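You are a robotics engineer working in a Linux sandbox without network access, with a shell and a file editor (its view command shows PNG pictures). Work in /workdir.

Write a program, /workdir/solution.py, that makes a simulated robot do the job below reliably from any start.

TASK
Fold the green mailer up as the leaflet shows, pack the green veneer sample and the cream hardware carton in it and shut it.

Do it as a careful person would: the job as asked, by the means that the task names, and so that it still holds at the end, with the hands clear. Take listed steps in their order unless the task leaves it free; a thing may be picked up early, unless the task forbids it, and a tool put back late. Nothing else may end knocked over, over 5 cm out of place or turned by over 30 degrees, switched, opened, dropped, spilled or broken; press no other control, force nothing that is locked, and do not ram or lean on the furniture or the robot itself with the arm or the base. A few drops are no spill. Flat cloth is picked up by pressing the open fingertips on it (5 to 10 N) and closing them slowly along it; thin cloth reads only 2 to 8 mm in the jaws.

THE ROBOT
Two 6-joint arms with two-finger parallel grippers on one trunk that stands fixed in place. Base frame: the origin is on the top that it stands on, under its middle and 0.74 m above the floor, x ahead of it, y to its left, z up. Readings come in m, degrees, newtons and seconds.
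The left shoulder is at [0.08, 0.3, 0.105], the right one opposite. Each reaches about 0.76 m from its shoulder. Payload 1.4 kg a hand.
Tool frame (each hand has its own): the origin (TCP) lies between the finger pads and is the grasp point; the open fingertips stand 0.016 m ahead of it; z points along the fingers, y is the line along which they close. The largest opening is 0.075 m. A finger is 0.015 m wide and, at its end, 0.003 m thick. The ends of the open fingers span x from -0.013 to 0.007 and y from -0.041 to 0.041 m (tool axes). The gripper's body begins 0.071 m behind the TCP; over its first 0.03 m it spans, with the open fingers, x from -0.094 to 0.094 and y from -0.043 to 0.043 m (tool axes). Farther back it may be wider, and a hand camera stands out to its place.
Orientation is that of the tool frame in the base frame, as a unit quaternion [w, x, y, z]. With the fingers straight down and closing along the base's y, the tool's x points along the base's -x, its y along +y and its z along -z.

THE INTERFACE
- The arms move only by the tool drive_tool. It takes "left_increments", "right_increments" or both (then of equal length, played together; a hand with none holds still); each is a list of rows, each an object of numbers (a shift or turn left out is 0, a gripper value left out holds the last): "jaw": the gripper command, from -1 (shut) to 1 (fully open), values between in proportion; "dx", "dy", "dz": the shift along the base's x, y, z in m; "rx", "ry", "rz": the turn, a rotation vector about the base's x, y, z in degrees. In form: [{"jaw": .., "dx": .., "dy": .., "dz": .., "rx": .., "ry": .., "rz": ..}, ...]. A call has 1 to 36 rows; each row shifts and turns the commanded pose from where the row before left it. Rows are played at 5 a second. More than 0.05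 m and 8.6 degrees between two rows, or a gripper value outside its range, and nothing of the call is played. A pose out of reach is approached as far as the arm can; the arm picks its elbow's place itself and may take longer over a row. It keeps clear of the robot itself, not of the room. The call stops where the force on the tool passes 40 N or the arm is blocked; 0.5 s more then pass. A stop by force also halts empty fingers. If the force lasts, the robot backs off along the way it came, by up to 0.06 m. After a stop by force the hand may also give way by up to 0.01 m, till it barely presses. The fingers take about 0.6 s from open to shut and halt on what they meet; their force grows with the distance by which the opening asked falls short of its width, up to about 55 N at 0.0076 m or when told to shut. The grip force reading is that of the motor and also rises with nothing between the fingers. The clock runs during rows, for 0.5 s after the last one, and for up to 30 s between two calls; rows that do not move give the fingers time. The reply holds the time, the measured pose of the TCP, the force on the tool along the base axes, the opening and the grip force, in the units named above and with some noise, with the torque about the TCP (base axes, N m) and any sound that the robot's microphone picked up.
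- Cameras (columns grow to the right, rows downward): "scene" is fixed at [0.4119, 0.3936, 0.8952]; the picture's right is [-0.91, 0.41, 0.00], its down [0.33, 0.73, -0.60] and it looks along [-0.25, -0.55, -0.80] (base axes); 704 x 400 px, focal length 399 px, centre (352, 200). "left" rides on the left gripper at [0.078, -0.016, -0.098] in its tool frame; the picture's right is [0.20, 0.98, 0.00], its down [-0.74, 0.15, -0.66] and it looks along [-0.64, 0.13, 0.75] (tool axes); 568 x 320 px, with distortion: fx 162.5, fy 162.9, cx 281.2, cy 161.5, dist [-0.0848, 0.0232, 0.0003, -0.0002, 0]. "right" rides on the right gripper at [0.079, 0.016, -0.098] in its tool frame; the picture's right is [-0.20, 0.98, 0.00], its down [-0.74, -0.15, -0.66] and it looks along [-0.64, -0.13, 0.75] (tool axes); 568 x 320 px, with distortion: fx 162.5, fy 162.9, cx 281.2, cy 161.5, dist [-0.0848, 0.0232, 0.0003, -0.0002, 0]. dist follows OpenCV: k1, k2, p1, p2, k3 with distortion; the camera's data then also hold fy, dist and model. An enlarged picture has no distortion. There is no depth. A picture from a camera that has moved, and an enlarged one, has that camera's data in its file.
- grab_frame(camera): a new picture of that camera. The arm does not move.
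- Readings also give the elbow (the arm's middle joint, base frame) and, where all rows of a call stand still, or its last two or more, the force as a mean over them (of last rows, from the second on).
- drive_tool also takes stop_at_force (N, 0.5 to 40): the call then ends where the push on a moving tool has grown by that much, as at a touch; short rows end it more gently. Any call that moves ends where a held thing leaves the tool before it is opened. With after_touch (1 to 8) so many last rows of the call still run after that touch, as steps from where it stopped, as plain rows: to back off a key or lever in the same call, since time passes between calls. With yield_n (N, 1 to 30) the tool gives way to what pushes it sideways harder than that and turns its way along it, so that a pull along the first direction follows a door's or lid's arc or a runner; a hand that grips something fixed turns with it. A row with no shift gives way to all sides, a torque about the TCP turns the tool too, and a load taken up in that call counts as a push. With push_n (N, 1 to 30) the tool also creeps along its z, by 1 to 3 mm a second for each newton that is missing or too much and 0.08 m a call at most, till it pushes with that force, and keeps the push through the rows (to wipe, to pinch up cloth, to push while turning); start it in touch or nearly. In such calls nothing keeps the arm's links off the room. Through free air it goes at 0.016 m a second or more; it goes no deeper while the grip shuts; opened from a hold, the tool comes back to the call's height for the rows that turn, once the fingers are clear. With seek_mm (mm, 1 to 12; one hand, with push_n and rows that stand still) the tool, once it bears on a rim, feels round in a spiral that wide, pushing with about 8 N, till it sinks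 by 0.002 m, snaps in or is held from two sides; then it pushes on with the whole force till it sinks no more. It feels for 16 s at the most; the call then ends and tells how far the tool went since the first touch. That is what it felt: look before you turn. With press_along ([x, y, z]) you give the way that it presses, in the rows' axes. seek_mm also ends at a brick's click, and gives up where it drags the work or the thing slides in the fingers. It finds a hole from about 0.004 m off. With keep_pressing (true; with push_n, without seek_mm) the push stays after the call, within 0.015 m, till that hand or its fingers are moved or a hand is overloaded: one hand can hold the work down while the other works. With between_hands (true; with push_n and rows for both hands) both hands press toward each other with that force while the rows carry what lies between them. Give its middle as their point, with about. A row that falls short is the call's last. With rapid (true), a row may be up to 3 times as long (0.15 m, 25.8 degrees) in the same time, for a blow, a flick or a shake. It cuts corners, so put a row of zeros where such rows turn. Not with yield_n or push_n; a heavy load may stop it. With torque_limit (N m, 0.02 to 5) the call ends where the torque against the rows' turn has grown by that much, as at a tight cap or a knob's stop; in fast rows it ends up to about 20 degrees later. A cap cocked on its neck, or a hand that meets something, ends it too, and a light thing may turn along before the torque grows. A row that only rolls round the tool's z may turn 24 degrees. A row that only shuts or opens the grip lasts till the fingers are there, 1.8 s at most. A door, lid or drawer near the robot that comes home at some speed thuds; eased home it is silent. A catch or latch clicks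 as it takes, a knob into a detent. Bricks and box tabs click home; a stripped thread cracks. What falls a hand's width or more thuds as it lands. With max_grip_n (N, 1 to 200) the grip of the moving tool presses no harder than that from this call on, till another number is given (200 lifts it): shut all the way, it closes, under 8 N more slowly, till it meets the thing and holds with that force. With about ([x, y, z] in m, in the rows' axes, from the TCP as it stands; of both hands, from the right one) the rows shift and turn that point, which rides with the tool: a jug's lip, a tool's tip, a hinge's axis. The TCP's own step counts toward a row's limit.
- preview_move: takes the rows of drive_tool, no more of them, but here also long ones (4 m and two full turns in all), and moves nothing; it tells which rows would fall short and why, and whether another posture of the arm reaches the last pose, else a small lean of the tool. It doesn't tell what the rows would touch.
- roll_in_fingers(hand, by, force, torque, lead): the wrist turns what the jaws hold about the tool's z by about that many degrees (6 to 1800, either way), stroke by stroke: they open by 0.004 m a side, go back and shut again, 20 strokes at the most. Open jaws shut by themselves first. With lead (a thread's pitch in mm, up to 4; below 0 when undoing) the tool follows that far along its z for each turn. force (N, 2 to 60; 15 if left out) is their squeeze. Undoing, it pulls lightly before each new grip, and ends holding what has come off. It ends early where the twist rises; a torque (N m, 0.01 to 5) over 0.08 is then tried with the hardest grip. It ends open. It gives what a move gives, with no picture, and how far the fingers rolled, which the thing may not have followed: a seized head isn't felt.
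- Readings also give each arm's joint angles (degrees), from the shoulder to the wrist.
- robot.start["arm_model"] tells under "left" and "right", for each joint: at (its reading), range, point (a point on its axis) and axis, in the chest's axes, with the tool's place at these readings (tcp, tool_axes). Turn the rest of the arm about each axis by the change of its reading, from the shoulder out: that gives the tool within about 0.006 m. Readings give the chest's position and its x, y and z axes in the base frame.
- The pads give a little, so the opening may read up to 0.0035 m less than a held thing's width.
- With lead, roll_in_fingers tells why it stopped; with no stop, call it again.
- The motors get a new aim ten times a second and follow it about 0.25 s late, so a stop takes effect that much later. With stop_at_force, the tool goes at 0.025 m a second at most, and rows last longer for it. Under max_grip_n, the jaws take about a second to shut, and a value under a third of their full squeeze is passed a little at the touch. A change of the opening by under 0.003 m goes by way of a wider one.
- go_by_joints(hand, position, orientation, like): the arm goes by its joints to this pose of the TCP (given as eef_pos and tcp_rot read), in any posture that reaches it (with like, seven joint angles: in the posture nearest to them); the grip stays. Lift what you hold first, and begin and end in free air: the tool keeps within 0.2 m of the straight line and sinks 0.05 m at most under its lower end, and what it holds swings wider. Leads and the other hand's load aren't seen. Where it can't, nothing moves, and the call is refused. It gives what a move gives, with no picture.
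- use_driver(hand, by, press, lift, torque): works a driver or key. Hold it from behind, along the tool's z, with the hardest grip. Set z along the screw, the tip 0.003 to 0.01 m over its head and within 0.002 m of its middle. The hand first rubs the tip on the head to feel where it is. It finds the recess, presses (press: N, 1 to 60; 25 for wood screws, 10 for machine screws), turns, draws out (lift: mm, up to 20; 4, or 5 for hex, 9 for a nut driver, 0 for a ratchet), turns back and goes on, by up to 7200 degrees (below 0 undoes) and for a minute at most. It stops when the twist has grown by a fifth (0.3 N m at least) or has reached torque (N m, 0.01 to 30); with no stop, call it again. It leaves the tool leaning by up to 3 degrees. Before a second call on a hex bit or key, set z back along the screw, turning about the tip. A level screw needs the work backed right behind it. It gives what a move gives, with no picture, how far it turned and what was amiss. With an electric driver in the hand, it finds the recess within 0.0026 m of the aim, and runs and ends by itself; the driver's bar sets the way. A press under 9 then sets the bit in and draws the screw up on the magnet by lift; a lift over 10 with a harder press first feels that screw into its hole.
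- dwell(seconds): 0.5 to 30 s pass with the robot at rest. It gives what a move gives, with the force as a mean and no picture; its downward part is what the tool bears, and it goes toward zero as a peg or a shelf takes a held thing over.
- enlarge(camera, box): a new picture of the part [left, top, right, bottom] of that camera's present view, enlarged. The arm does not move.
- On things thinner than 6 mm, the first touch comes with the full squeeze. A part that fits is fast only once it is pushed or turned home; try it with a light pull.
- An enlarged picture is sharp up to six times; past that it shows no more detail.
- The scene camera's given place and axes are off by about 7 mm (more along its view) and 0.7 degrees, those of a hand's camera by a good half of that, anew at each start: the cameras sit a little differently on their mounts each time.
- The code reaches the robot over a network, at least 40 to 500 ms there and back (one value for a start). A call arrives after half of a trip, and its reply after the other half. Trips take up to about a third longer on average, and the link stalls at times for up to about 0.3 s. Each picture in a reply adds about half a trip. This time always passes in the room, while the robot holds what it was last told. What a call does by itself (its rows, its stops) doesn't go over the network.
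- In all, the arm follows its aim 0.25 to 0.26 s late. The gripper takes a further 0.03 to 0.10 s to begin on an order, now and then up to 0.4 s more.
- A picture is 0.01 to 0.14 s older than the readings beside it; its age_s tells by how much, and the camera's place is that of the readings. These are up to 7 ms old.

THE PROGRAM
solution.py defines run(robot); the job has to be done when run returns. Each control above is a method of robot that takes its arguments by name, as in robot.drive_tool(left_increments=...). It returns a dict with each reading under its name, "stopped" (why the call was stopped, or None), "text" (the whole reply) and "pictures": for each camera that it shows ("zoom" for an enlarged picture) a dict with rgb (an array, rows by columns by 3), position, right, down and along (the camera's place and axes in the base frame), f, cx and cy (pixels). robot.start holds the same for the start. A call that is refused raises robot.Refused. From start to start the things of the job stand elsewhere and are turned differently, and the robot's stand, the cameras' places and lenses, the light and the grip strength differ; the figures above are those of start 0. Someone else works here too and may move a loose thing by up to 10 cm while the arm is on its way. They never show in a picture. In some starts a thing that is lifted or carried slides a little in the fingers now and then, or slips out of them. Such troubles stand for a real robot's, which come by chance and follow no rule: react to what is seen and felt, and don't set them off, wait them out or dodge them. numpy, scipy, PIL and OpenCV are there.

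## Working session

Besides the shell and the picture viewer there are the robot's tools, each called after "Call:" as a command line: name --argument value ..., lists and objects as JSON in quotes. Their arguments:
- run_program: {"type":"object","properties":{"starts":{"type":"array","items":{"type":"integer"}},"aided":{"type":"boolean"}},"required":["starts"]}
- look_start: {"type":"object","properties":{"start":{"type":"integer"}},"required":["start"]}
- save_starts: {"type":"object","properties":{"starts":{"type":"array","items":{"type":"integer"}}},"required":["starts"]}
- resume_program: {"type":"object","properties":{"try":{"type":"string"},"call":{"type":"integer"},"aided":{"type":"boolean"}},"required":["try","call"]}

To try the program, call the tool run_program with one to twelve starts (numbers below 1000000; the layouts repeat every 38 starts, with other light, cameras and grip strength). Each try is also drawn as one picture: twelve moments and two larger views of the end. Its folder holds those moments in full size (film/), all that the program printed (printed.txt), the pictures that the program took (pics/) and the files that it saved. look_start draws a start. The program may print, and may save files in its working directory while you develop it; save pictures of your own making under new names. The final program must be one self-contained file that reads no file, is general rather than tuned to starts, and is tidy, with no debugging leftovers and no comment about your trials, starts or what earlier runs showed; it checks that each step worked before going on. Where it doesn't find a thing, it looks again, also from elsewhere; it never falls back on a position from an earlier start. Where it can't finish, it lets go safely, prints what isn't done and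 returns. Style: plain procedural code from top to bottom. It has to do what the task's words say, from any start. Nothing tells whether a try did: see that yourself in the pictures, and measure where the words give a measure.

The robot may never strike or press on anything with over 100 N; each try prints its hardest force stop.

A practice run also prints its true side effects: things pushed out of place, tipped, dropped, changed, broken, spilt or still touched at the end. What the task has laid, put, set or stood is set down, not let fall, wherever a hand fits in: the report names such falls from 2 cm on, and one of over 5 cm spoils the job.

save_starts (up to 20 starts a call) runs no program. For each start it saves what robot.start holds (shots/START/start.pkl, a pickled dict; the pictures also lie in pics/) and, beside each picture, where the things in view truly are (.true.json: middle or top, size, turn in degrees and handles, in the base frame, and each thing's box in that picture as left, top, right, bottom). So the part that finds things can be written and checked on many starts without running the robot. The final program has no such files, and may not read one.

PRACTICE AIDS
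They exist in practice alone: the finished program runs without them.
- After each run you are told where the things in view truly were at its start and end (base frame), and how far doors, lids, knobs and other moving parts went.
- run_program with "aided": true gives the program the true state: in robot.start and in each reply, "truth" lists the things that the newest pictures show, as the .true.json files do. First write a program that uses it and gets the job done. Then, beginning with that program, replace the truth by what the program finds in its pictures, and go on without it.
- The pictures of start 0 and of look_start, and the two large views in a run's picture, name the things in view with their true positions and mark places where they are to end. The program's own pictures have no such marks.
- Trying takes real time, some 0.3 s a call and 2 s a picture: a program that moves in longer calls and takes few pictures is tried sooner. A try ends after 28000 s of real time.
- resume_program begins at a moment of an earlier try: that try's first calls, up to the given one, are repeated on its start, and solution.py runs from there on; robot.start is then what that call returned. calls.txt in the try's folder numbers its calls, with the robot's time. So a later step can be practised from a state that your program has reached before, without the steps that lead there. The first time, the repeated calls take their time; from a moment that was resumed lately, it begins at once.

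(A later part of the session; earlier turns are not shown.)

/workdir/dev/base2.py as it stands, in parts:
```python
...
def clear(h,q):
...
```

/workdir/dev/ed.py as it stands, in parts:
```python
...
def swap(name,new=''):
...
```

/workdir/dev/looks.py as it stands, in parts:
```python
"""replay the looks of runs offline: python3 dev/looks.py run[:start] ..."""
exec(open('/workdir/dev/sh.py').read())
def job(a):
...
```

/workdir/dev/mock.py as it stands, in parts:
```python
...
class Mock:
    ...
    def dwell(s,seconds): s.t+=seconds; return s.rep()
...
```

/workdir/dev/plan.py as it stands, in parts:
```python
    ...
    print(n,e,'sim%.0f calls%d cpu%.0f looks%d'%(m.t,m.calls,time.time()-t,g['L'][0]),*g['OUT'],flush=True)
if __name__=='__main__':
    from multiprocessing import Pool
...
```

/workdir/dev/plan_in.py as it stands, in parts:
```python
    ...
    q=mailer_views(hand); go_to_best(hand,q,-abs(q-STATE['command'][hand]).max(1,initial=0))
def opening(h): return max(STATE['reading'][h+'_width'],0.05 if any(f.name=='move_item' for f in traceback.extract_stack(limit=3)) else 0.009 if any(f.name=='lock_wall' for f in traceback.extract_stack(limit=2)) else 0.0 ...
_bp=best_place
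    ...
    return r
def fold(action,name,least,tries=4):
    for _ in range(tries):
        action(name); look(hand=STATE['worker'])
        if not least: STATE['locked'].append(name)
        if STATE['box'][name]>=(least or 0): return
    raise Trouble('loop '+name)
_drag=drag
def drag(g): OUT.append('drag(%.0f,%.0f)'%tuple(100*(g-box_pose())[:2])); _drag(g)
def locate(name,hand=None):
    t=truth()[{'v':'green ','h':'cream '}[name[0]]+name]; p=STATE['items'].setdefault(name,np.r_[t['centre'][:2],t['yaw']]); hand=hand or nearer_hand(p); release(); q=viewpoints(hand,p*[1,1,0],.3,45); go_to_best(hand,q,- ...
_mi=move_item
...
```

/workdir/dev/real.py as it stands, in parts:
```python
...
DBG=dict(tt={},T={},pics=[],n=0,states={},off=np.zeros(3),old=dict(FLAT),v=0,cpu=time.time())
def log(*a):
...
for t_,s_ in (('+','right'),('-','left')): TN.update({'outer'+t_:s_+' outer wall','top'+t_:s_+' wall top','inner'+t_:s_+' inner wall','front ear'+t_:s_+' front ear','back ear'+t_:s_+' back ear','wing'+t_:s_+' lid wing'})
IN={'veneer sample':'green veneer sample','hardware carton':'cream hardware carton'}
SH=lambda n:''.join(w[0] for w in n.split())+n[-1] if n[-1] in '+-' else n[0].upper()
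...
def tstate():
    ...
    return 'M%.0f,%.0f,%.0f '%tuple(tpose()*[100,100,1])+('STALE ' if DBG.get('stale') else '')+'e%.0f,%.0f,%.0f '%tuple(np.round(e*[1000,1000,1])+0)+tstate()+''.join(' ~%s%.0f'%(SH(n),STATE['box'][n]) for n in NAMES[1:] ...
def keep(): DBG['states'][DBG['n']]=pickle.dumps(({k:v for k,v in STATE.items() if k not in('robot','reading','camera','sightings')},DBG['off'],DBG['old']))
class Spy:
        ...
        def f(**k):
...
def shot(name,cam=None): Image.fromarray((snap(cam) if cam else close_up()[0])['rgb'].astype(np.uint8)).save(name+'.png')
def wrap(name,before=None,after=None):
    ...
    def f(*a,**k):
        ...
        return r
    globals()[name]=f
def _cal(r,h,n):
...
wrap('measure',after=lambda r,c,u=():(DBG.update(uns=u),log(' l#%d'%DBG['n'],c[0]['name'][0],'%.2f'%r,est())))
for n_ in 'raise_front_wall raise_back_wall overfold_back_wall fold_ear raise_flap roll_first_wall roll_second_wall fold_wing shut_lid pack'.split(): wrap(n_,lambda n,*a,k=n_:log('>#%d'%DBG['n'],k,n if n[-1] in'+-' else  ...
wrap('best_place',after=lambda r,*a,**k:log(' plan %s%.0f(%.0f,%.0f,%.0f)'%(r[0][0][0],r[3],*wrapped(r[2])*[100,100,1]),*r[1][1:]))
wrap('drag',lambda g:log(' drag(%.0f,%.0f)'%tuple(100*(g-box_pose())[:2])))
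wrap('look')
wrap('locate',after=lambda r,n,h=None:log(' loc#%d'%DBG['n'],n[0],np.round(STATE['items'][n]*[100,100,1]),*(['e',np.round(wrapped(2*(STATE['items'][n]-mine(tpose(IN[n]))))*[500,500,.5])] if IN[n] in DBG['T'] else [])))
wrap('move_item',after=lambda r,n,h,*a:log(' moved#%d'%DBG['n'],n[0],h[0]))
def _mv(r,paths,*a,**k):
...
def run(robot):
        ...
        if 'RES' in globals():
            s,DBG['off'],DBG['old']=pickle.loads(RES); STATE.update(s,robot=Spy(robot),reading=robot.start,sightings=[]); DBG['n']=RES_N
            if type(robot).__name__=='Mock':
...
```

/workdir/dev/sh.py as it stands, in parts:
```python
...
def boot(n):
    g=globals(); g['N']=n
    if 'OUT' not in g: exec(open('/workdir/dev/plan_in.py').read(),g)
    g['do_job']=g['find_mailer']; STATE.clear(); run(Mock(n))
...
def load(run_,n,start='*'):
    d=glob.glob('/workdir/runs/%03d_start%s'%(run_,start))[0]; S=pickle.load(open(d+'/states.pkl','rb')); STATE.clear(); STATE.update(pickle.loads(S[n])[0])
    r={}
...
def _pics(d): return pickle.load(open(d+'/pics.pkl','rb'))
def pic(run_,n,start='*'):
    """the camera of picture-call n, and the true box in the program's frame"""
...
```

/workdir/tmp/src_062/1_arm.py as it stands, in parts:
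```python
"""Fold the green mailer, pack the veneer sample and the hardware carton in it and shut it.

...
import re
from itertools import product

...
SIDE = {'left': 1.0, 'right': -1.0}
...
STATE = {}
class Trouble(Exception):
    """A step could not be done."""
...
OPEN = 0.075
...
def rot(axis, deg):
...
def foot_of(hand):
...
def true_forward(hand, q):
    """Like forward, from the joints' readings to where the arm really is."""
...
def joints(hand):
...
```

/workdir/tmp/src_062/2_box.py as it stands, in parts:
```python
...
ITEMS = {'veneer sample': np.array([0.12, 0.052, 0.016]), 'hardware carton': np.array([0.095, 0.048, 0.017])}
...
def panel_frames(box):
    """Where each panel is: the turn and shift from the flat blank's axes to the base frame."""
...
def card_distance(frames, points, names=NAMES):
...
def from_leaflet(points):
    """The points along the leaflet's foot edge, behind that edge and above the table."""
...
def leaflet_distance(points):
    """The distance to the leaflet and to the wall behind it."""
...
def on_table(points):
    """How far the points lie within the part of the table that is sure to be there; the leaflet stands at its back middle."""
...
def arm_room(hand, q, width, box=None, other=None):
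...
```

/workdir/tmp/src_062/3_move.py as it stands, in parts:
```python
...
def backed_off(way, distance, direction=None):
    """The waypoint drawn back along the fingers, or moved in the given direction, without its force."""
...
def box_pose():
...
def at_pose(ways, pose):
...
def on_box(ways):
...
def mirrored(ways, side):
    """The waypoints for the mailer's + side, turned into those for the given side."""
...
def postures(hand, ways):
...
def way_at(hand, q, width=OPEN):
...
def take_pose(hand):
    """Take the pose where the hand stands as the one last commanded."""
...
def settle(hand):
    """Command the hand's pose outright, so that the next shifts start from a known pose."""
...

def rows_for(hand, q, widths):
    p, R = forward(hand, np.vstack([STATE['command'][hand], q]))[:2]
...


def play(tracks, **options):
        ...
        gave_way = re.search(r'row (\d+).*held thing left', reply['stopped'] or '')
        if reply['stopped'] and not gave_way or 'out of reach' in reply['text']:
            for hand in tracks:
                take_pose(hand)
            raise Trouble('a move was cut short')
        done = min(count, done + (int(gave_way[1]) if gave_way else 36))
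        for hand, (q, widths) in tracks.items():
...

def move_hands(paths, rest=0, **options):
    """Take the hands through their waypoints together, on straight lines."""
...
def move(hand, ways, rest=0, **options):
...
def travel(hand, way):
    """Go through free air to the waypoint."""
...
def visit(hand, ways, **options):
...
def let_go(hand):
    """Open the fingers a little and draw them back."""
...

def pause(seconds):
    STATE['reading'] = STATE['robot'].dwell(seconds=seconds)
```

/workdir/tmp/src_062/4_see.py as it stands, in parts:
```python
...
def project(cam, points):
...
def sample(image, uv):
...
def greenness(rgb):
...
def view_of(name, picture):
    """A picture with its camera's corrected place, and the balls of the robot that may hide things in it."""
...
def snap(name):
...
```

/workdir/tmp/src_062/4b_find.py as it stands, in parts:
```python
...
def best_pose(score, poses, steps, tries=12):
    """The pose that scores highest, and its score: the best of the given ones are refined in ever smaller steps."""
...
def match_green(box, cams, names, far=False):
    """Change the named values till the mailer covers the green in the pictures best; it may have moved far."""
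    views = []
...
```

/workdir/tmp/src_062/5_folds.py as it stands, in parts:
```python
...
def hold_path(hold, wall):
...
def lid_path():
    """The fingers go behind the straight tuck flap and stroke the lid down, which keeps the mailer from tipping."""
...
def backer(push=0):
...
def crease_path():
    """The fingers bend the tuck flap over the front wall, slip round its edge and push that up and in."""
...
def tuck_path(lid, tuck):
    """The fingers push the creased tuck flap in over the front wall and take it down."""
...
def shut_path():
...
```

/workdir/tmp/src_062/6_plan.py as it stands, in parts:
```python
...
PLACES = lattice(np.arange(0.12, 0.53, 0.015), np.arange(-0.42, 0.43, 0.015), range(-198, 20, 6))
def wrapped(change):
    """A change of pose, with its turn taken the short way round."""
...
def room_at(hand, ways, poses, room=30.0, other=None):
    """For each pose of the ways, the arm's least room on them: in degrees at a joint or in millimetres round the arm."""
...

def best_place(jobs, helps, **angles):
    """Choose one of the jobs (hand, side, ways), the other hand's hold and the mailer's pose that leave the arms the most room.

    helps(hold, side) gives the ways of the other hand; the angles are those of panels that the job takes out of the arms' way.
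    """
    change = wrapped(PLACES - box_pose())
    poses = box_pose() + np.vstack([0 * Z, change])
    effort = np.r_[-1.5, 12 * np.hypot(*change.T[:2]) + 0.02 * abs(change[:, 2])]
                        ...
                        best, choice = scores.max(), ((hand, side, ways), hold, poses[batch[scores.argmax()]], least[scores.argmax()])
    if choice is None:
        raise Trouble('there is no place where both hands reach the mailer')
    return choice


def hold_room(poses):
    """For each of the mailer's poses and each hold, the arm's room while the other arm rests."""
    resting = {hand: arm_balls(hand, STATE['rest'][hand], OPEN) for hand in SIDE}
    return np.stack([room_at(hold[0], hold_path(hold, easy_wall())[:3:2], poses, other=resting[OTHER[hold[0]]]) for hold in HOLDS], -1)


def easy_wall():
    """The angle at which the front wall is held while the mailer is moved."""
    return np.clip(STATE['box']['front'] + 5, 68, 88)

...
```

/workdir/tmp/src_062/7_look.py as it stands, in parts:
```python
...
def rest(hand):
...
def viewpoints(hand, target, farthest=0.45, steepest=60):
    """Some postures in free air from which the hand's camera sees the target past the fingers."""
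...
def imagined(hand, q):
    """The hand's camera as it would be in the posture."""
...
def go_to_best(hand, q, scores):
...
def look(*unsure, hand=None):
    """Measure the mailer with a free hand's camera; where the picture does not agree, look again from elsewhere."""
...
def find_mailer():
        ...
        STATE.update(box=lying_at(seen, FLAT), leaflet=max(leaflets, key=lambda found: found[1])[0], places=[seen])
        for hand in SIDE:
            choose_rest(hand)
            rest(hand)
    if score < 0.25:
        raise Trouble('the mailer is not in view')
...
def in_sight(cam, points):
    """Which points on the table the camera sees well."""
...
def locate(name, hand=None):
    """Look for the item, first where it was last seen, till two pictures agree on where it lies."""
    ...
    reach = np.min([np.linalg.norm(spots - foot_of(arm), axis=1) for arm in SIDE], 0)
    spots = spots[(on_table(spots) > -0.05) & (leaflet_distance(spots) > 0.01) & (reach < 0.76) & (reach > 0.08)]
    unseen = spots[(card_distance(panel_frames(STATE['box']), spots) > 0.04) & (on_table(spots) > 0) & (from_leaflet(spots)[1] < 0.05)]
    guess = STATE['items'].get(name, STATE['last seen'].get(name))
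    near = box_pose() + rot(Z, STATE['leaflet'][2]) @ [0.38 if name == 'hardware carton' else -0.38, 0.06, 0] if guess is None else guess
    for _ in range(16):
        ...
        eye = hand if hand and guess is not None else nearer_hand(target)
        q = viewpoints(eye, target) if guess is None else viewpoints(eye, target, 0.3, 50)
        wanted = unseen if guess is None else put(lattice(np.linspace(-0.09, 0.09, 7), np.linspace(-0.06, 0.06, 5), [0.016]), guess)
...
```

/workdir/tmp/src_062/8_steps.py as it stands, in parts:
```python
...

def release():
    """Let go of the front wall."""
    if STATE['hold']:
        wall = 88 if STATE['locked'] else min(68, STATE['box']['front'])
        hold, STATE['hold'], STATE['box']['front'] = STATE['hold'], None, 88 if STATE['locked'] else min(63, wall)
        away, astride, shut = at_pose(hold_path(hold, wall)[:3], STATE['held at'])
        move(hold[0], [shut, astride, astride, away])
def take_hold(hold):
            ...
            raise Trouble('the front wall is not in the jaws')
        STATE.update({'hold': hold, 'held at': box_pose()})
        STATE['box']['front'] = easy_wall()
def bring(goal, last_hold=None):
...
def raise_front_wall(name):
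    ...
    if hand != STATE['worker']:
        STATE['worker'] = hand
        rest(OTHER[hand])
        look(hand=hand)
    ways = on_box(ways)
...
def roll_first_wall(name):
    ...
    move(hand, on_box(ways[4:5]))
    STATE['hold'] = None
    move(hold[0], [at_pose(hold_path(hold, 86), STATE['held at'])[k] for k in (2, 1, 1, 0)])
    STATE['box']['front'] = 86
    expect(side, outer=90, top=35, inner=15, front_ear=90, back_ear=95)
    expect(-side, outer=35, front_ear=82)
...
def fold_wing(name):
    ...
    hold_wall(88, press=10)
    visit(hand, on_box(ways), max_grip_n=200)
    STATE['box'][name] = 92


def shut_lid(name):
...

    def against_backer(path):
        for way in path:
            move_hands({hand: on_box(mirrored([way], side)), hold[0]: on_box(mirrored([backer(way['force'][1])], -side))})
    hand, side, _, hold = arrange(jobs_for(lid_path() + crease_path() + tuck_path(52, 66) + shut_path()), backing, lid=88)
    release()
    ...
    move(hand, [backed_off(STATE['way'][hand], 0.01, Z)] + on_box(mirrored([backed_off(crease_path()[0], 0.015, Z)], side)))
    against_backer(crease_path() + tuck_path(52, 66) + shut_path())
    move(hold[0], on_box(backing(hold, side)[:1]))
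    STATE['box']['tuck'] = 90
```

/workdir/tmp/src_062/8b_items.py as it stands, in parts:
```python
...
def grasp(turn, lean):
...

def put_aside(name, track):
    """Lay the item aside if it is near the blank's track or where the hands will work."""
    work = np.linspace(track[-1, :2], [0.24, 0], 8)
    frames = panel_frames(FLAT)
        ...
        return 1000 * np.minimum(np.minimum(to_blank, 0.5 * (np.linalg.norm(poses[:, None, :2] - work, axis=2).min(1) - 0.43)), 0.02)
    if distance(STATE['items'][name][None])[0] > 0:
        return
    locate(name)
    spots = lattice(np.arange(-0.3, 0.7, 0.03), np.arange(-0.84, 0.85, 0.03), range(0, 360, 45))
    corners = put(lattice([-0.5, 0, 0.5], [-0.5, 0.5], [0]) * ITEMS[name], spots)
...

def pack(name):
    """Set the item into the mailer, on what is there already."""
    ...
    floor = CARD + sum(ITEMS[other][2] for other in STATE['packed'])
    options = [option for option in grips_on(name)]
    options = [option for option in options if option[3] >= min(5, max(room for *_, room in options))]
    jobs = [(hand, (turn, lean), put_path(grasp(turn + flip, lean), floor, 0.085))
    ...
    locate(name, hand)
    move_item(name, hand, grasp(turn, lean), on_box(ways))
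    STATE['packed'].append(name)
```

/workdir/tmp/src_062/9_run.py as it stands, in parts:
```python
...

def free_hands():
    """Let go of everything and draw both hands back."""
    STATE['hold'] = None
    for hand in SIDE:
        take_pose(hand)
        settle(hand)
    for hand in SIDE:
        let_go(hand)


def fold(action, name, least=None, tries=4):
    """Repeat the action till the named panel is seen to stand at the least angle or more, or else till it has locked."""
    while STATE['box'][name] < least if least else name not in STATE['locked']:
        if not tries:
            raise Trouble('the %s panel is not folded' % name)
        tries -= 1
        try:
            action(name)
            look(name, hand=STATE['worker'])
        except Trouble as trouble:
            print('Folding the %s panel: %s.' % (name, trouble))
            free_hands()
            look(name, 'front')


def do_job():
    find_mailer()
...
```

View /workdir/tmp/a.png

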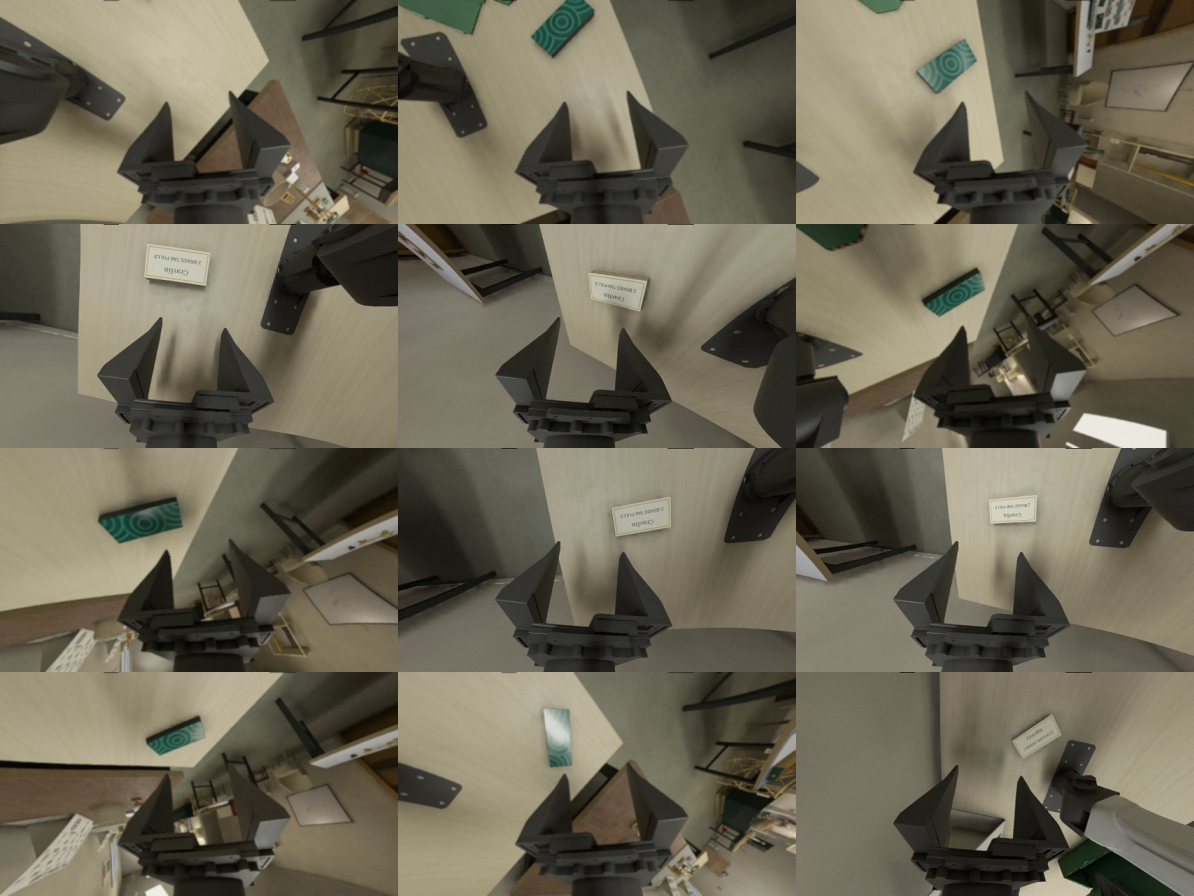

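```bash
cd /workdir && cat >> src/4b_find.py <<'E'
def find_item(cam, name, spots, floor=0):
    """The item's pose near one of the spots, known by the four edges of its top and by its colour; None if it is not there."""
    if not len(spots):
        return None
    size, image = ITEMS[name], np.log(cam['rgb'] + 15)
    normals = np.array([X, Y, -X, -Y])[:, None]
    rim = (normals / 2 + np.cross(Z, normals) * np.linspace(-0.42, 0.42, 7)[:, None] + Z) * size + floor * Z
    slope = np.linalg.norm(np.gradient(image, axis=(0, 1)), axis=(0, 3))
    busy = cv2.GaussianBlur(np.minimum(slope, 0.12), (0, 0), 1.5)

    def at(picture, points, poses):
        values = sample(picture, project(cam, put(points.reshape(-1, 3), poses)))
        return values.reshape(len(poses), 4, 7, -1).mean(2)

    def outlined(poses):
        return np.log(at(busy, rim, poses) + 0.005).mean((1, 2)) - 0.5 * np.log(at(busy, rim + 0.025 * normals, poses) + 0.01).mean((1, 2))

    def tinted(poses):
        colour, around = (at(cam['rgb'], points, poses) for points in (rim * [0.6, 0.6, 1], rim + 0.015 * normals))
        r, g, b = colour.mean(1).T
        if name == 'veneer sample':
            return (g > 1.03 * r) & (b > 0.4 * r + 0.5 * g)
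        return (abs(g - r) < 0.2 * r) & (r > 0.92 * np.median(around[..., 0], 1))

    def edges(poses):
        contrast = np.linalg.norm(at(image, rim + 0.0016 * normals, poses) - at(image, rim - 0.0016 * normals, poses), axis=2)
        return np.log(np.minimum(contrast, 0.4) + 0.01).mean(1)
    poses = (spots[:, None] * [1, 1, 0] + lattice([0, 0.01], [0, 0.01], range(0, 180, 15))).reshape(-1, 3)
    pose, plainness = best_pose(lambda poses: outlined(poses) + 3 * tinted(poses) - 3, poses, (0.01, 0.01, 15), 40)
    poses = pose + lattice(*[np.arange(-5, 6)] * 3) * [0.002, 0.002, 2]
    pose, sharpness = best_pose(lambda poses: edges(poses) + 2 * outlined(poses), poses, (0.002, 0.002, 2))
    STATE['dbg'] = plainness, edges(pose[None])[0]
    return pose if plainness > -9 else None


E
cat > dev/items.py <<'E'
exec(open('/workdir/dev/sh.py').read())
IN={'veneer sample':'green veneer sample','hardware carton':'cream hardware carton'}
def spots_of(cam):
    s=lattice(np.arange(-0.3,0.8,0.02),np.arange(-0.9,0.9,0.02),[0.016]); reach=np.min([np.linalg.norm(s-foot_of(a),axis=1) for a in SIDE],0)
    s=s[(on_table(s)>-0.05)&(leaflet_distance(s)>0.01)&(reach<.76)&(reach>.08)]; return s[in_sight(cam,s)]
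def one(a):
    r,st,n=a; cam,_=pic(r,n,st); d=glob.glob('/workdir/runs/%03d_start%s'%(r,st))[0]; T=[p for p in _pics(d) if p[0]==n][0][4]; o=pickle.loads(pickle.load(open(d+'/states.pkl','rb'))[n-1])[1]; s=spots_of(cam); out=[]
    for k in ITEMS:
        p=find_item(cam,k,s); t=T.get(IN[k])
        if not len(s): continue
        if t: t=np.r_[rot(Z,o[2])[:2,:2]@t['centre'][:2]+o[:2],t['yaw']+o[2]]
        vis=t is not None and in_sight(cam,put(lattice([-.5,.5],[-.5,.5],[1])*ITEMS[k],t)).sum()
        out.append((k[0],'%d:%s:%d'%a,vis,*STATE['dbg'],None if p is None else 99*np.ones(3) if t is None else wrapped(2*(p-t))*[500,500,.5]))
    return out
def shots(n):
    boot(n); out=[]; m=Mock(n); STATE['reading']=m.start
    for h in SIDE:
        cam=view_of(h,m.start['pictures'][h]); s=spots_of(cam); T={t['name']:t for t in json.load(open(f'/workdir/shots/{n}/pics/000_{h}.true.json'))['things']}
        for k in ITEMS:
            if not len(s): continue
            p=find_item(cam,k,s); t=T.get(IN[k])
            if t: t=np.r_[t['centre'][:2],t['yaw']]
            vis=t is not None and in_sight(cam,put(lattice([-.6,.6],[-.7,.7],[1])*ITEMS[k],t)).sum()
            out.append((k[0],'s%d%s'%(n,h[0]),vis,*STATE['dbg'],None if p is None else 99*np.ones(3) if t is None else wrapped(2*(p-t))*[500,500,.5]/[8,8,3]))
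    return out
if __name__=='__main__':
  from multiprocessing import Pool
  J=[]
  for a in sys.argv[1:]:
    if a=='s': continue
    for d in glob.glob('/workdir/runs/%03d_start*'%int(a)): J+=[(int(a),d.split('start')[1],p[0]) for p in _pics(d) if p[1]!='scene' and ('locate' in p[5] or p[0]%4==0 and p[0]>30)]
  R=sum(Pool(2).map(one,J),[])+(sum(Pool(2).map(shots,range(38)),[]) if 's' in sys.argv else [])
  for k in 'vh':
    ok=[r for r in R if r[0]==k and r[5] is not None and abs(r[5]).max()<7]
    print(k,'found',len(ok),'plain',np.percentile([r[3] for r in ok],[0,10,50]),'edge',np.percentile([r[4] for r in ok],[0,10,50]),'rms',np.sqrt(np.mean([r[5]**2 for r in ok if r[1][0]!='s'],0)))
    print('  missed',[(r[1],round(float(r[3]),2),round(float(r[4]),2),None if r[5] is None else int(abs(r[5]).max())) for r in R if r[0]==k and r[2]==4 and (r[5] is None or abs(r[5]).max()>=7)][:12])
    F=sorted([(round(float(r[3]),2),round(float(r[4]),2),r[1]) for r in R if r[0]==k and not r[2] and r[5] is not None and abs(r[5]).max()>=7])[::-1]; print('  false',len(F),F[:8])
E
time python3 dev/items.py 55 61 s
```

```text
v found 12 plain [-0.805 -0.714 -0.354] edge [-1.575 -1.523 -0.9  ] rms [2.609 1.523 1.513]
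  missed []
  false 81 [(-0.95, -1.64, 's33r'), (-0.99, -2.42, 's27r'), (-1.04, -1.56, 's26l'), (-1.09, -2.24, '55:26:96'), (-1.12, -1.88, '55:26:164'), (-3.59, -1.44, '55:26:128'), (-3.69, -1.27, '61:26:268'), (-3.73, -1.13, '61:26:284')]
h found 8 plain [-1.001 -0.911 -0.543] edge [-1.826 -1.575 -1.022] rms [3.295 1.846 0.693]
  missed []
  false 88 [(-0.68, -1.79, '61:26:305'), (-0.71, -1.42, '55:26:164'), (-0.78, -2.21, 's11l'), (-0.8, -1.98, 's5r'), (-0.82, -1.62, '55:26:69'), (-0.82, -1.96, '55:26:35'), (-0.83, -1.63, '55:26:180'), (-0.83, -1.68, '55:26:128')]
real	0m18.313s
user	0m33.060s
sys	0m1.644s
```

```bash
cd /workdir && ./ed <<'E'
sub('4b',"""        return np.log(at(busy, rim, poses) + 0.005).mean((1, 2)) - 0.5 * np.log(at(busy, rim + 0.025 * normals, poses) + 0.01).mean((1, 2))
""","""        edge, inside, around = (np.sort(at(busy, points, poses)[..., 0], 1) for points in (rim, rim * [0.5, 0.4, 1], rim + 0.025 * normals))
        return 0.8 * edge @ [0.4, 0.3, 0.2, 0.1] + 0.2 * inside.mean(1) - around @ [0.3, 0.3, 0.3, 0.1]
""","busy = cv2.GaussianBlur(np.minimum(slope, 0.12), (0, 0), 1.5)","busy = np.log(cv2.GaussianBlur(np.minimum(slope, 0.1), (0, 0), 1.5) + 0.005)")
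E
time python3 dev/items.py 55 61 s
```

```text
v found 12 plain [1.158 1.289 1.778] edge [-1.591 -1.535 -0.907] rms [3.024 2.063 2.456]
  missed [('61:26:324', 0.77, -1.45, 77)]
  false 81 [(0.85, -1.64, 's33r'), (0.64, -1.54, 's26l'), (0.64, -2.1, 's27r'), (0.59, -1.46, '55:26:164'), (0.52, -2.15, '55:26:96'), (-1.63, -1.51, '55:26:128'), (-1.8, -1.63, 's29l'), (-1.8, -2.54, 's29r')]
h found 6 plain [1.195 1.3   1.469] edge [-1.075 -1.058 -0.962] rms [3.311 1.77  0.592]
  missed []
  false 88 [(1.43, -1.79, '61:26:305'), (1.15, -1.85, 's26r'), (1.14, -1.71, 's29l'), (1.14, -2.38, 's29r'), (1.11, -2.0, '55:26:35'), (1.09, -2.15, 's17r'), (1.08, -2.01, 's5r'), (1.06, -2.27, 's21r')]
real	0m19.276s
user	0m35.405s
sys	0m1.593s
```

```bash
cd /workdir && ./ed <<'E'
sub('4b',"""        colour, around = (at(cam['rgb'], points, poses) for points in (rim * [0.6, 0.6, 1], rim + 0.015 * normals))
        r, g, b = colour.mean(1).T
        if name == 'veneer sample':
            return (g > 1.03 * r) & (b > 0.4 * r + 0.5 * g)
        return (abs(g - r) < 0.2 * r) & (r > 0.92 * np.median(around[..., 0], 1))
""","""        around = at(image, rim + 0.025 * normals, poses)
        ground = np.median(around, 1, keepdims=True)
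        even = np.sort(abs(around - ground).max(2), 1)[:, 2] < 0.35
        r, g, b = (at(image, rim * [0.6, 0.6, 1], poses) - ground).T
        if name == 'veneer sample':
            return even & ((g - r).mean(0) > 0.1) & ((b - r).mean(0) > 0.7 * (g - r).mean(0))
        return even & (abs(g - r).max(0) < 0.09) & (abs(r - 0.2).max(0) < 0.35)
""","""        return np.log(np.minimum(contrast, 0.4) + 0.01).mean(1)""","""        return np.log(np.minimum(np.sort(contrast, 1), 0.4) + 0.01) @ [0.4, 0.3, 0.2, 0.1]""",
"def find_item(cam, name, spots, floor=0)","def find_item(cam, name, spots)"," * size + floor * Z"," * size")
E
sed -i "s/r\[2\]==4 and/r[2]>=2 and/" dev/items.py; time python3 dev/items.py 55 61 s
```

```text
v found 12 plain [1.158 1.289 1.778] edge [-1.738 -1.724 -0.916] rms [3.016 2.081 2.567]
  missed [('61:26:324', 0.7, -1.7, 62), ('s37l', 0.43, -2.13, 27)]
  false 81 [(1.01, -1.45, '61:26:268'), (0.89, -1.95, 's28r'), (0.86, -1.95, 's15l'), (0.85, -1.92, 's33r'), (0.84, -1.83, 's26l'), (0.8, -1.76, 's25l'), (0.8, -2.42, '55:26:60'), (0.78, -1.57, 's35r')]
h found 6 plain [1.195 1.3   1.469] edge [-1.15  -1.138 -0.993] rms [3.311 1.77  0.624]
  missed [('s7r', 0.7, -2.4, 16), ('s26l', 0.79, -2.31, 7)]
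  false 88 [(1.15, -2.0, 's29l'), (1.14, -2.71, 's29r'), (1.06, -2.67, 's17r'), (1.06, -2.78, 's21r'), (0.87, -2.54, 's11l'), (0.87, -2.82, '61:26:305'), (0.83, -2.2, 's26r'), (0.83, -3.0, 's23r')]
real	0m18.968s
user	0m35.474s
sys	0m1.454s
```

```bash
cd /workdir && ./ed <<'E'
sub('4b',"""    pose, sharpness = best_pose(lambda poses: edges(poses) + 2 * outlined(poses), poses, (0.002, 0.002, 2))
    STATE['dbg'] = plainness, edges(pose[None])[0]
    return pose if plainness > -9 else None
""","""    pose = best_pose(lambda poses: edges(poses) + 2 * outlined(poses), poses, (0.002, 0.002, 2))[0]
    return pose if plainness + edges(pose[None])[0] > -1.1 else None
""")
sub('dev/items.py',"IN={","exec(open('/workdir/src/4b_find.py').read().replace('    return pose if plainness +',\"    STATE['dbg']=plainness,edges(pose[None])[0]; return pose if 99+\"))\nIN={")
sub(7,"""    spots = spots[(on_table(spots) > -0.05) & (leaflet_distance(spots) > 0.01) & (reach < 0.76) & (reach > 0.08)]
    unseen = spots[(card_distance(panel_frames(STATE['box']), spots) > 0.04) & (on_table(spots) > 0) & (from_leaflet(spots)[1] < 0.05)]
""","""    spots = spots[(on_table(spots) > -0.05) & (leaflet_distance(spots) > 0.01) & (reach < 0.76) & (reach > 0.08)
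                  & (card_distance(panel_frames(STATE['box']), spots) > 0.025)]
    unseen = spots[(on_table(spots) > 0) & (from_leaflet(spots)[1] < 0.05)]
""")
open('/workdir/src/7_look.py','a').write('''def lies_in_mailer(name, hand, top):
    """Look into the mailer: does it show the item's colour at that height, teal for the veneer and cream for the carton?"""
    points = put(lattice(np.linspace(-0.035, 0.035, 8), np.linspace(-0.015, 0.015, 4), [top]), box_pose())
    q = viewpoints(hand, points.mean(0), 0.36, 50)
    go_to_best(hand, q, [in_sight(imagined(hand, posture), points).sum() - abs(posture - joints(hand)).max() / 40 for posture in q])
    cam = snap(hand)
    colours = sample(cam['rgb'], project(cam, points[None]))[0, in_sight(cam, points)]
    card = cam['rgb'][greenness(cam['rgb']) > 0.12]
    if not len(colours) or not len(card):
        return False
    bluer = colours[:, 2] > colours[:, 1] * (np.median(card[:, 2] / card[:, 1]) + 0.07)
    return np.mean(bluer if name == 'veneer sample' else greenness(colours) < 0.05) > 0.4


''')
sub(3,"""        if reply['stopped'] and not gave_way or 'out of reach' in reply['text']:
            for hand in tracks:
                take_pose(hand)
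            raise Trouble('a move was cut short')
""","""        slipped = any(opening(hand) < least for hand, least in STATE['grips'].items())
        if slipped or reply['stopped'] and not gave_way or 'out of reach' in reply['text']:
            stand_still()
            raise Trouble('the load has slipped out of the jaws' if slipped else 'a move was cut short')
""","def rows_for(",'''def stand_still():
    STATE['grips'] = {}
    for hand in SIDE:
        take_pose(hand)
        settle(hand)


def rows_for(''',"""

def pause(seconds):
    STATE['reading'] = STATE['robot'].dwell(seconds=seconds)
""","")
sub('dev/real.py',"def keep():","def pause(s): STATE['reading']=STATE['robot'].dwell(seconds=s)\ndef keep():","STATE.update(s,","STATE.update({'grips':{},**s},")
sub(8,"""        hold, STATE['hold'], STATE['box']['front'] = STATE['hold'], None, 88 if STATE['locked'] else min(63, wall)
""","""        hold = STATE['hold']
        STATE.update(hold=None, grips={})
        STATE['box']['front'] = wall if wall > 80 else min(60, wall)
""",'''def release():
    """Let go of the front wall."""''','''def release(kept_upright=False):
    """Let go of the front wall; it springs back unless something keeps it upright."""''',
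"wall = 88 if STATE['locked'] else min(68","wall = 87 if kept_upright or STATE['locked'] else min(68",
"STATE.update({'hold': hold, 'held at': box_pose()})","STATE.update({'hold': hold, 'held at': box_pose(), 'grips': {hold[0]: 0.0008}})",
"""    STATE['hold'] = None
    move(hold[0], [at_pose(hold_path(hold, 86), STATE['held at'])[k] for k in (2, 1, 1, 0)])
    STATE['box']['front'] = 86
""","""    release(kept_upright=True)
""","""    visit(hand, on_box(ways), max_grip_n=200)
    STATE['box'][name] = 92
""","""    visit(hand, on_box(ways[:-2]), max_grip_n=200)
    STATE['box'][name] = 91 if 0.004 < opening(hand) < 0.01 else 60
    move(hand, on_box(ways[-2:]))
""","""        for way in path:
            move_hands({hand: on_box(mirrored([way], side)), hold[0]: on_box(mirrored([backer(way['force'][1])], -side))})
""","",
"""
    def against_backer(path):
""","",
"""    against_backer(crease_path() + tuck_path(52, 66) + shut_path())
""","""    move_hands({hand: on_box(mirrored(path, side)), hold[0]: on_box(mirrored([backer(way['force'][1]) for way in path], -side))})
""","    hand, side, _, hold = arrange(jobs_for(lid_path() + crease_path() + tuck_path(52, 66) + shut_path()), backing, lid=88)",
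"""    path = [way for way in crease_path() + tuck_path(52, 66) + shut_path() for _ in range(3)]
    hand, side, _, hold = arrange(jobs_for(lid_path() + path[::3]), backing, lid=88)""")
swap('move_item','''def carry(hand, way):
    """Carry the item to the waypoint, and keep it low as far as the mailer allows."""
    low = dict(way, p=np.r_[way['p'][:2], min(way['p'][2], STATE['way'][hand]['p'][2])])
    line = np.linspace(STATE['command'][hand], postures(hand, [low])[0], 15)
    to_mailer = card_distance(panel_frames(STATE['box']), true_forward(hand, line)[0])
    count = np.cumprod(np.minimum(to_mailer - 0.08, arm_room(hand, line, OPEN, STATE['box'])) > 0.015).sum()
    if count > 2:
        travel(hand, way_at(hand, line[count - 1], 0))
    move(hand, [backed_off(STATE['way'][hand], max(0, way['p'][2] - STATE['way'][hand]['p'][2]), Z)])
    travel(hand, way)


def move_item(name, hand, shut, ways):
    """Take the item from the table and set it down by the ways. Where that fails, it goes back to its place."""
    pose = STATE['items'].pop(name)
    pick = at_pose(pick_path(shut), pose)
    visit(hand, pick[:-1], max_grip_n=35)
    if abs(opening(hand) - ITEMS[name][1]) > 0.005:
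        raise Trouble('the %s is not in the jaws' % name)
    STATE['grips'] = {hand: ITEMS[name][1] - 0.007}
    try:
        move(hand, pick[-1:])
        carry(hand, ways[0])
        move(hand, ways[1:4])
    except Trouble:
        STATE['grips'] = {}
        if abs(opening(hand) - ITEMS[name][1]) < 0.005:
            move(hand, [backed_off(STATE['way'][hand], max(0, ways[0]['p'][2] - STATE['way'][hand]['p'][2]), Z) | {'width': 0}])
            visit(hand, at_pose(put_path(shut, 0, 0.085), pose))
        STATE['last seen'][name] = np.r_[STATE['way'][hand]['p'][:2], pose[2]]
        raise
    STATE['grips'] = {}
    move(hand, ways[4:])
''')
sub('8b',"""    options = [option for option in grips_on(name)]
""","""    options = grips_on(name)
""","""    STATE['packed'].append(name)
""","""    STATE['worker'] = hand
""","def pack(name):","def put_in(name):","    STATE['worker'] = hand\n","","    move_item(name, hand, grasp(turn, lean), on_box(ways))\n","    STATE['worker'] = hand\n    move_item(name, hand, grasp(turn, lean), on_box(ways))\n",
"    if distance(STATE['items'][name][None])[0] > 0:\n        return\n    locate(name)\n","    if name in STATE['items'] and distance(STATE['items'][name][None])[0] > 0:\n        return\n    locate(name)\n")
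swap('free_hands','''def free_hands():
    """Let go of everything and draw both hands back; the hand that holds the mailer first lays it down."""
    stand_still()
    holder = STATE['hold'] and opening(STATE['hold'][0]) > 0.0008 and STATE['hold'][0]
    for hand in sorted(SIDE, key=lambda hand: hand == holder):
        try:
            if hand == holder:
                STATE['way'][hand]['width'] = 0
                release()
            elif arm_room(hand, joints(hand), opening(hand), STATE['box']) < 0.02:
                let_go(hand)
        except Trouble:
            let_go(hand)
    STATE['hold'] = None


def attempt(action, name, *more):
    """Do a step; where it goes wrong, free the hands. Tells whether it ran through."""
    try:
        action(name, *more)
        return True
    except (Trouble, STATE['robot'].Refused) as trouble:
        print('%s (%s): %s.' % (action.__name__.replace('_', ' ').capitalize(), name, trouble))
        free_hands()
        return False
''')
sub(9,"""        try:
            action(name)
            look(name, hand=STATE['worker'])
        except Trouble as trouble:
            print('Folding the %s panel: %s.' % (name, trouble))
            free_hands()
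            look(name, 'front')
""",'''        if attempt(action, name):
            look(name, hand=STATE['worker'])
        else:
            look(name, 'front', 'back')


def pack(name):
    """Put the item in till it is seen to lie in the mailer."""
    for _ in range(5):
        attempt(put_in, name)
        look(hand=STATE['worker'])
        if name not in STATE['items'] and lies_in_mailer(name, STATE['worker'], 0.019 + 0.017 * len(STATE['packed'])):
            return STATE['packed'].append(name)
    raise Trouble('the %s is not packed' % name)
''',"        put_aside(name, track)\n    bring(goal, hold)\n","""        any(attempt(put_aside, name, track) for _ in range(4))
    bring(goal, hold)
""","""    for hand in SIDE:
        take_pose(hand)
        settle(hand)
    do_job()""","""    try:
        stand_still()
        do_job()
        print('The mailer is folded, packed and shut.')
    except (Trouble, robot.Refused) as trouble:
        undone = ['folded up'] * (len(STATE['locked']) < 2) + ['packed'] * (len(STATE['packed']) < 2) + ['shut']
        print('Stopped because %s: the mailer is not %s.' % (trouble, ' or '.join(undone)))
        with suppress(Trouble, robot.Refused):
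            free_hands()
            for hand in SIDE:
                rest(hand)""")
sub(1,"from itertools","from contextlib import suppress\nfrom itertools")
sub('dev/real.py',"shut_lid pack'","shut_lid put_in'","    globals()[name]=f","    f.__name__=name; globals()[name]=f","wrap('look')","wrap('look'); wrap('do_job'); wrap('put_aside'); wrap('lies_in_mailer',after=lambda r,*a:log(' in',r))")
sub('dev/plan_in.py',"_drag=drag","""def lies_in_mailer(*a): return True
def attempt(f,*a): f(*a); return True
_dj=do_job
def do_job():
    try: _dj()
    except Trouble as e: raise RuntimeError(str(e)).with_traceback(e.__traceback__)
_drag=drag""","0.05 if any(f.name=='move_item' for f in traceback.extract_stack(limit=3))","0.05 if any(f.name=='move_item' for f in traceback.extract_stack(limit=7))")
E
python3 --version; cat > tmp/t1.py <<'E'
import sys; sys.path.insert(0,'dev'); import plan,cProfile,pstats
cProfile.run('plan.dry(1)','tmp/prof'); S=pstats.Stats('tmp/prof').stats
print([(k[2],v[0],round(v[3])) for k,v in sorted(S.items(),key=lambda t:-t[1][3]) if 'src' in k[0]][:26])
E
python3 tmp/t1.py
```

```text
Python 3.13.15
1 FAIL TypeError("fold() missing 1 required positional argument: 'least'") do_job:76 sim366 calls144 cpu53 looks27
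[('run', 1, 53), ('do_job', 1, 53), ('best_place', 9, 43), ('room_at', 312, 39), ('arrange', 8, 39), ('arm_gaps', 1155, 31), ('arm_room', 879, 28), ('fold_ear', 4, 22), ('ball_gap', 2982, 21), ('true_forward', 2537, 12), ('sag', 3710, 11), ('forward', 6471, 9), ('raise_back_wall', 1, 9), ('arm_balls', 1494, 8), ('rot', 65351, 7), ('mailer_room', 28, 7), ('pressing', 984, 6), ('raise_flap', 2, 5), ('true_inverse', 1173, 5), ('joint_torques', 19534, 5), ('<genexpr>', 22260, 4), ('overfold_back_wall', 1, 4), ('bring', 9, 4), ('route', 112, 3), ('gaps', 276, 3), ('travel', 77, 3)]
```

```bash
cd /workdir && ./ed <<'E'
sub(6,'''def best_place(jobs, helps, **angles):
    """Choose one of the jobs (hand, side, ways), the other hand's hold and the mailer's pose that leave the arms the most room.
''','''def best_of(places, jobs, helps, angles):
    """The job (hand, side, ways), the other hand's hold and the mailer's pose that leave the arms the most room, and that room.
''',"wrapped(PLACES - box_pose())\n    poses","wrapped(places - box_pose())\n    poses",
"""    if choice is None:
        raise Trouble('there is no place where both hands reach the mailer')
    return choice
""",'''    return choice


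def best_place(jobs, helps, **angles):
    """Like best_of, first among the places nearby and then ever farther."""
    away = np.linalg.norm(wrapped(PLACES - box_pose()) * [1, 1, 0.002], axis=1)
    for places, enough in ((PLACES[away < 0.07], 10), (PLACES[::5], 10), (PLACES, 0)):
        choice = best_of(places, jobs, helps, angles)
        if choice and choice[3] > enough:
            return choice
    raise Trouble('there is no place where both hands reach the mailer')
''')
sub('dev/plan_in.py',"name,least,tries","name,least=None,tries")
E
python3 dev/plan.py 1 0 2 4 5 8
```

```text
1 FAIL ValueError('array split does not result in an equal division') do_job:58>best_place:19>best_place:80>best_of:67>split:884 sim69 calls24 cpu1 looks4
0 FAIL ValueError('array split does not result in an equal division') do_job:58>best_place:19>best_place:80>best_of:67>split:884 sim71 calls28 cpu1 looks6 drag(0,2)
2 FAIL ValueError('array split does not result in an equal division') do_job:58>best_place:19>best_place:80>best_of:67>split:884 sim73 calls28 cpu1 looks6 drag(0,-4)
4 FAIL ValueError('array split does not result in an equal division') do_job:58>best_place:19>best_place:80>best_of:67>split:884 sim71 calls28 cpu1 looks6 drag(6,-8)
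5 FAIL ValueError('array split does not result in an equal division') do_job:58>best_place:19>best_place:80>best_of:67>split:884 sim66 calls24 cpu1 looks4
8 FAIL ValueError('array split does not result in an equal division') do_job:58>best_place:19>best_place:80>best_of:67>split:884 sim77 calls28 cpu2 looks6 drag(0,16)
```

```bash
cd /workdir && ./ed <<'E'
sub(6,"np.split(np.argsort(toll - both)[:400], 20)","np.array_split(np.argsort(toll - both)[:400], min(20, len(poses)))")
E
python3 dev/plan.py 1 0 2 4 5 8
```

```text
0 FAIL RuntimeError('loop wing-') do_job:33>do_job:81>fold:28 sim622 calls241 cpu25 looks42 drag(0,2)
1 FAIL RuntimeError('loop wing-') do_job:33>do_job:81>fold:28 sim627 calls245 cpu26 looks42
4 FAIL RuntimeError('the left arm finds no free way') do_job:33>do_job:79>pack:45>attempt:30>put_in:110>move_item:42>move_item:51>carry:38>travel:172 sim558 calls216 cpu26 looks36 drag(6,-8)
2 FAIL RuntimeError('loop wing+') do_job:33>do_job:81>fold:28 sim596 calls227 cpu33 looks38 drag(0,-4)
5 FAIL RuntimeError('the left hand finds no place to look from') do_job:33>do_job:79>pack:45>attempt:30>put_in:98>locate:38>go_to_best:42 sim545 calls217 cpu27 looks36
8 FAIL RuntimeError('the left hand finds no place to look from') do_job:33>do_job:79>pack:45>attempt:30>put_in:98>locate:38>go_to_best:42 sim553 calls210 cpu22 looks37 drag(0,16)
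```

```bash
cd /workdir && ./ed <<'E'
sub('dev/plan_in.py',"f.name=='lock_wall'","f.name in('lock_wall','fold_wing')",",.3,45)",",.33,55)","    except Trouble as e: raise","    except Trouble as e: pickle.dump({k:v for k,v in STATE.items() if k!='robot'},open('/workdir/tmp/fail%d.pkl'%N,'wb')); raise")
sub(7,"target, 0.3, 50)","target, 0.33, 55)")
E
cat >> dev/sh.py <<'E'
def fail(n): STATE.clear(); STATE.update(pickle.load(open('/workdir/tmp/fail%d.pkl'%n,'rb')))
E
V=2 python3 dev/plan.py 4 5 8 9 | sed 's/ \(ear\|flap\|back\):[^ ]*//g'
```

```text
4 FAIL RuntimeError('the left arm finds no free way') do_job:33>do_job:79>pack:45>attempt:30>put_in:110>move_item:42>move_item:51>carry:38>travel:172 sim557 calls216 cpu26 looks36 drag(6,-8) job:r13(29,-6,-120)125 h:l(20,12)>(-18,24)l0 firs:r8(27,-1,-90)125 seco:l13(26,-7,-84)125 in:r13(24,-6,-114)125 v:r(6,-67)>(24,-6)l0 in:l13(26,-6,-72)125 h:l(-18,24)>(25,-6)l14
5 FAIL RuntimeError('the left hand finds no place to look from') do_job:33>do_job:79>pack:45>attempt:30>put_in:98>locate:38>go_to_best:42 sim548 calls217 cpu28 looks36 job:l13(23,-7,-72)125 v:r(24,-50)>(24,-57)l0 h:l(7,12)>(-21,15)l-14 firs:l10(27,0,-96)125 seco:r10(27,6,-96)125 in:r13(27,6,-114)125 v:r(24,-57)>(27,6)l14
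8 FAIL RuntimeError('the left hand finds no place to look from') do_job:33>do_job:79>pack:45>attempt:30>put_in:98>locate:38>go_to_best:42 sim551 calls210 cpu21 looks37 drag(0,16) job:l13(24,-7,-66)125 h:l(12,17)>(-18,21)l0 firs:l10(26,-1,-108)125 seco:r11(24,11,-90)125 in:r13(23,11,-102)125 v:r(4,-62)>(22,10)l14
9 FAIL RuntimeError('the left arm finds no free way') do_job:33>do_job:79>pack:45>attempt:30>put_in:110>move_item:42>move_item:51>carry:38>travel:172 sim523 calls198 cpu37 looks30 drag(0,2) job:r13(32,-7,-126)125 h:l(23,9)>(-18,21)l0 firs:r10(30,-3,-90)125 seco:l13(30,-6,-78)125 in:r13(29,-6,-120)125 v:r(2,-56)>(28,-6)l0 in:l13(27,-6,-66)125 h:l(-18,21)>(27,-6)l14
```

```bash
cd /workdir && ./ed <<'E'
sub('8b',"""        room = room_at(hand, put_path(grasp(turn, lean), 0, 0.045)[::3], spots, min(room, 12))
""","""        behind_post = (spots[:, 0] < 0.13) & (spots[:, 1] * SIDE[hand] < 0.33)
        room = room_at(hand, put_path(grasp(turn, lean), 0, 0.045)[::3], spots, min(room, 12) * ~behind_post)
""")
E
V=2 python3 dev/plan.py 4 5 8 9 0 1 2 10 13 16 19 33 | sed 's/ \(ear\|flap\|back\|wing\|in\|job\):[^ ]*//g; s/do_job:[0-9]*>//g'
```

```text
The mailer is folded, packed and shut.
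4 OK sim694 calls251 cpu27 looks44 drag(6,-8) h:r(20,12)>(-6,-51)l14 firs:r8(27,-1,-90)125 seco:l13(26,-7,-84)125 v:r(6,-67)>(24,-6)l0 h:r(-6,-51)>(24,-6)l0 lid:r13(24,-4,-84)125
The mailer is folded, packed and shut.
5 OK sim725 calls269 cpu32 looks46 v:r(24,-50)>(24,-57)l0 h:r(7,12)>(-6,-45)l0 firs:l10(27,0,-96)125 seco:r10(27,6,-96)125 v:r(24,-57)>(27,6)l14 h:r(-6,-45)>(27,6)l14 lid:l13(26,5,-96)125
The mailer is folded, packed and shut.
8 OK sim727 calls262 cpu27 looks47 drag(0,16) h:r(12,17)>(-6,-45)l14 firs:l10(26,-1,-108)125 seco:r11(24,11,-90)125 v:r(4,-62)>(22,10)l14 h:r(-6,-45)>(22,10)l14 lid:l12(23,2,-102)125
The mailer is folded, packed and shut.
9 OK sim658 calls235 cpu33 looks39 drag(0,2) h:r(23,9)>(21,-54)l0 firs:r10(30,-3,-90)125 seco:l13(30,-6,-78)125 v:r(2,-56)>(28,-6)l0 h:r(21,-54)>(28,-6)l0 lid:l13(29,-4,-96)125
The mailer is folded, packed and shut.
0 OK sim699 calls257 cpu26 looks45 drag(0,2) h:l(27,15)>(-6,39)l0 firs:l10(29,-1,-102)125 seco:r13(26,12,-96)125 v:r(4,-49)>(22,10)l14 h:l(-6,39)>(19,11)l0 lid:l12(23,2,-102)125
The mailer is folded, packed and shut.
1 OK sim719 calls262 cpu30 looks46 h:r(9,13)>(-6,-45)l0 firs:l10(29,-1,-96)125 seco:r13(27,9,-96)125 v:r(8,-49)>(19,-2)l0 h:r(-6,-45)>(19,-2)l0 lid:r13(24,2,-90)125
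The mailer is folded, packed and shut.
2 OK sim665 calls237 cpu27 looks41 drag(0,-4) v:l(27,-17)>(-6,48)l-14 firs:r10(32,5,-78)125 seco:l13(30,-10,-78)125 v:l(-6,48)>(27,-10)l14 h:l(19,61)>(27,-10)l14 lid:l13(29,-6,-96)125
The mailer is folded, packed and shut.
10 OK sim653 calls232 cpu25 looks39 h:r(7,11)>(-9,-45)l0 firs:l10(29,-1,-96)125 seco:r13(27,9,-96)125 v:r(12,-56)>(27,8)l29 h:r(-9,-45)>(27,9)l14 lid:l13(26,5,-96)125
The mailer is folded, packed and shut.
13 OK sim683 calls247 cpu25 looks43 drag(4,10) h:r(9,10)>(1,-45)l29 firs:r10(29,-1,-90)125 seco:l13(26,-7,-84)125 v:r(5,-66)>(24,-6)l0 h:r(-0,-45)>(24,-6)l0 lid:r13(24,-4,-84)125
The mailer is folded, packed and shut.
16 OK sim687 calls262 cpu37 looks44 drag(0,2) v:r(4,-48)>(3,-51)l0 h:l(2,16)>(21,36)l14 firs:r10(29,-3,-90)125 seco:l13(26,-7,-84)125 v:r(3,-51)>(24,-6)l0 h:l(21,36)>(25,-6)l14 lid:r13(27,-6,-84)125
The mailer is folded, packed and shut.
19 OK sim733 calls271 cpu35 looks50 drag(2,-4) v:l(14,-18)>(15,57)l14 firs:r10(24,0,-78)125 seco:l11(24,-9,-84)125 v:l(15,57)>(24,-9)l14 h:l(2,50)>(24,-9)l14 lid:r13(24,-1,-78)125
The mailer is folded, packed and shut.
33 OK sim667 calls239 cpu28 looks42 drag(-6,16) h:r(12,-1)>(3,-48)l0 firs:l10(30,-3,-96)125 seco:r11(35,2,-108)125 v:r(8,-64)>(33,3)l14 h:r(3,-48)>(33,3)l14 lid:r13(30,2,-84)125
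```

```bash
cd /workdir && cat > dev/stop.py <<'E'
_fh=free_hands
def free_hands():
    try: shot('t%d'%DBG['n'])
    except IndexError: shot('t%d'%DBG['n'],'scene')
    log(' state',tstate()); DBG['tr']=DBG.get('tr',0)+1
    if DBG['tr']>=globals().get('MAXT',4): raise SystemExit
    _fh()
E
./mk dev/real.py dev/stop.py
```

```text
(no output)
```

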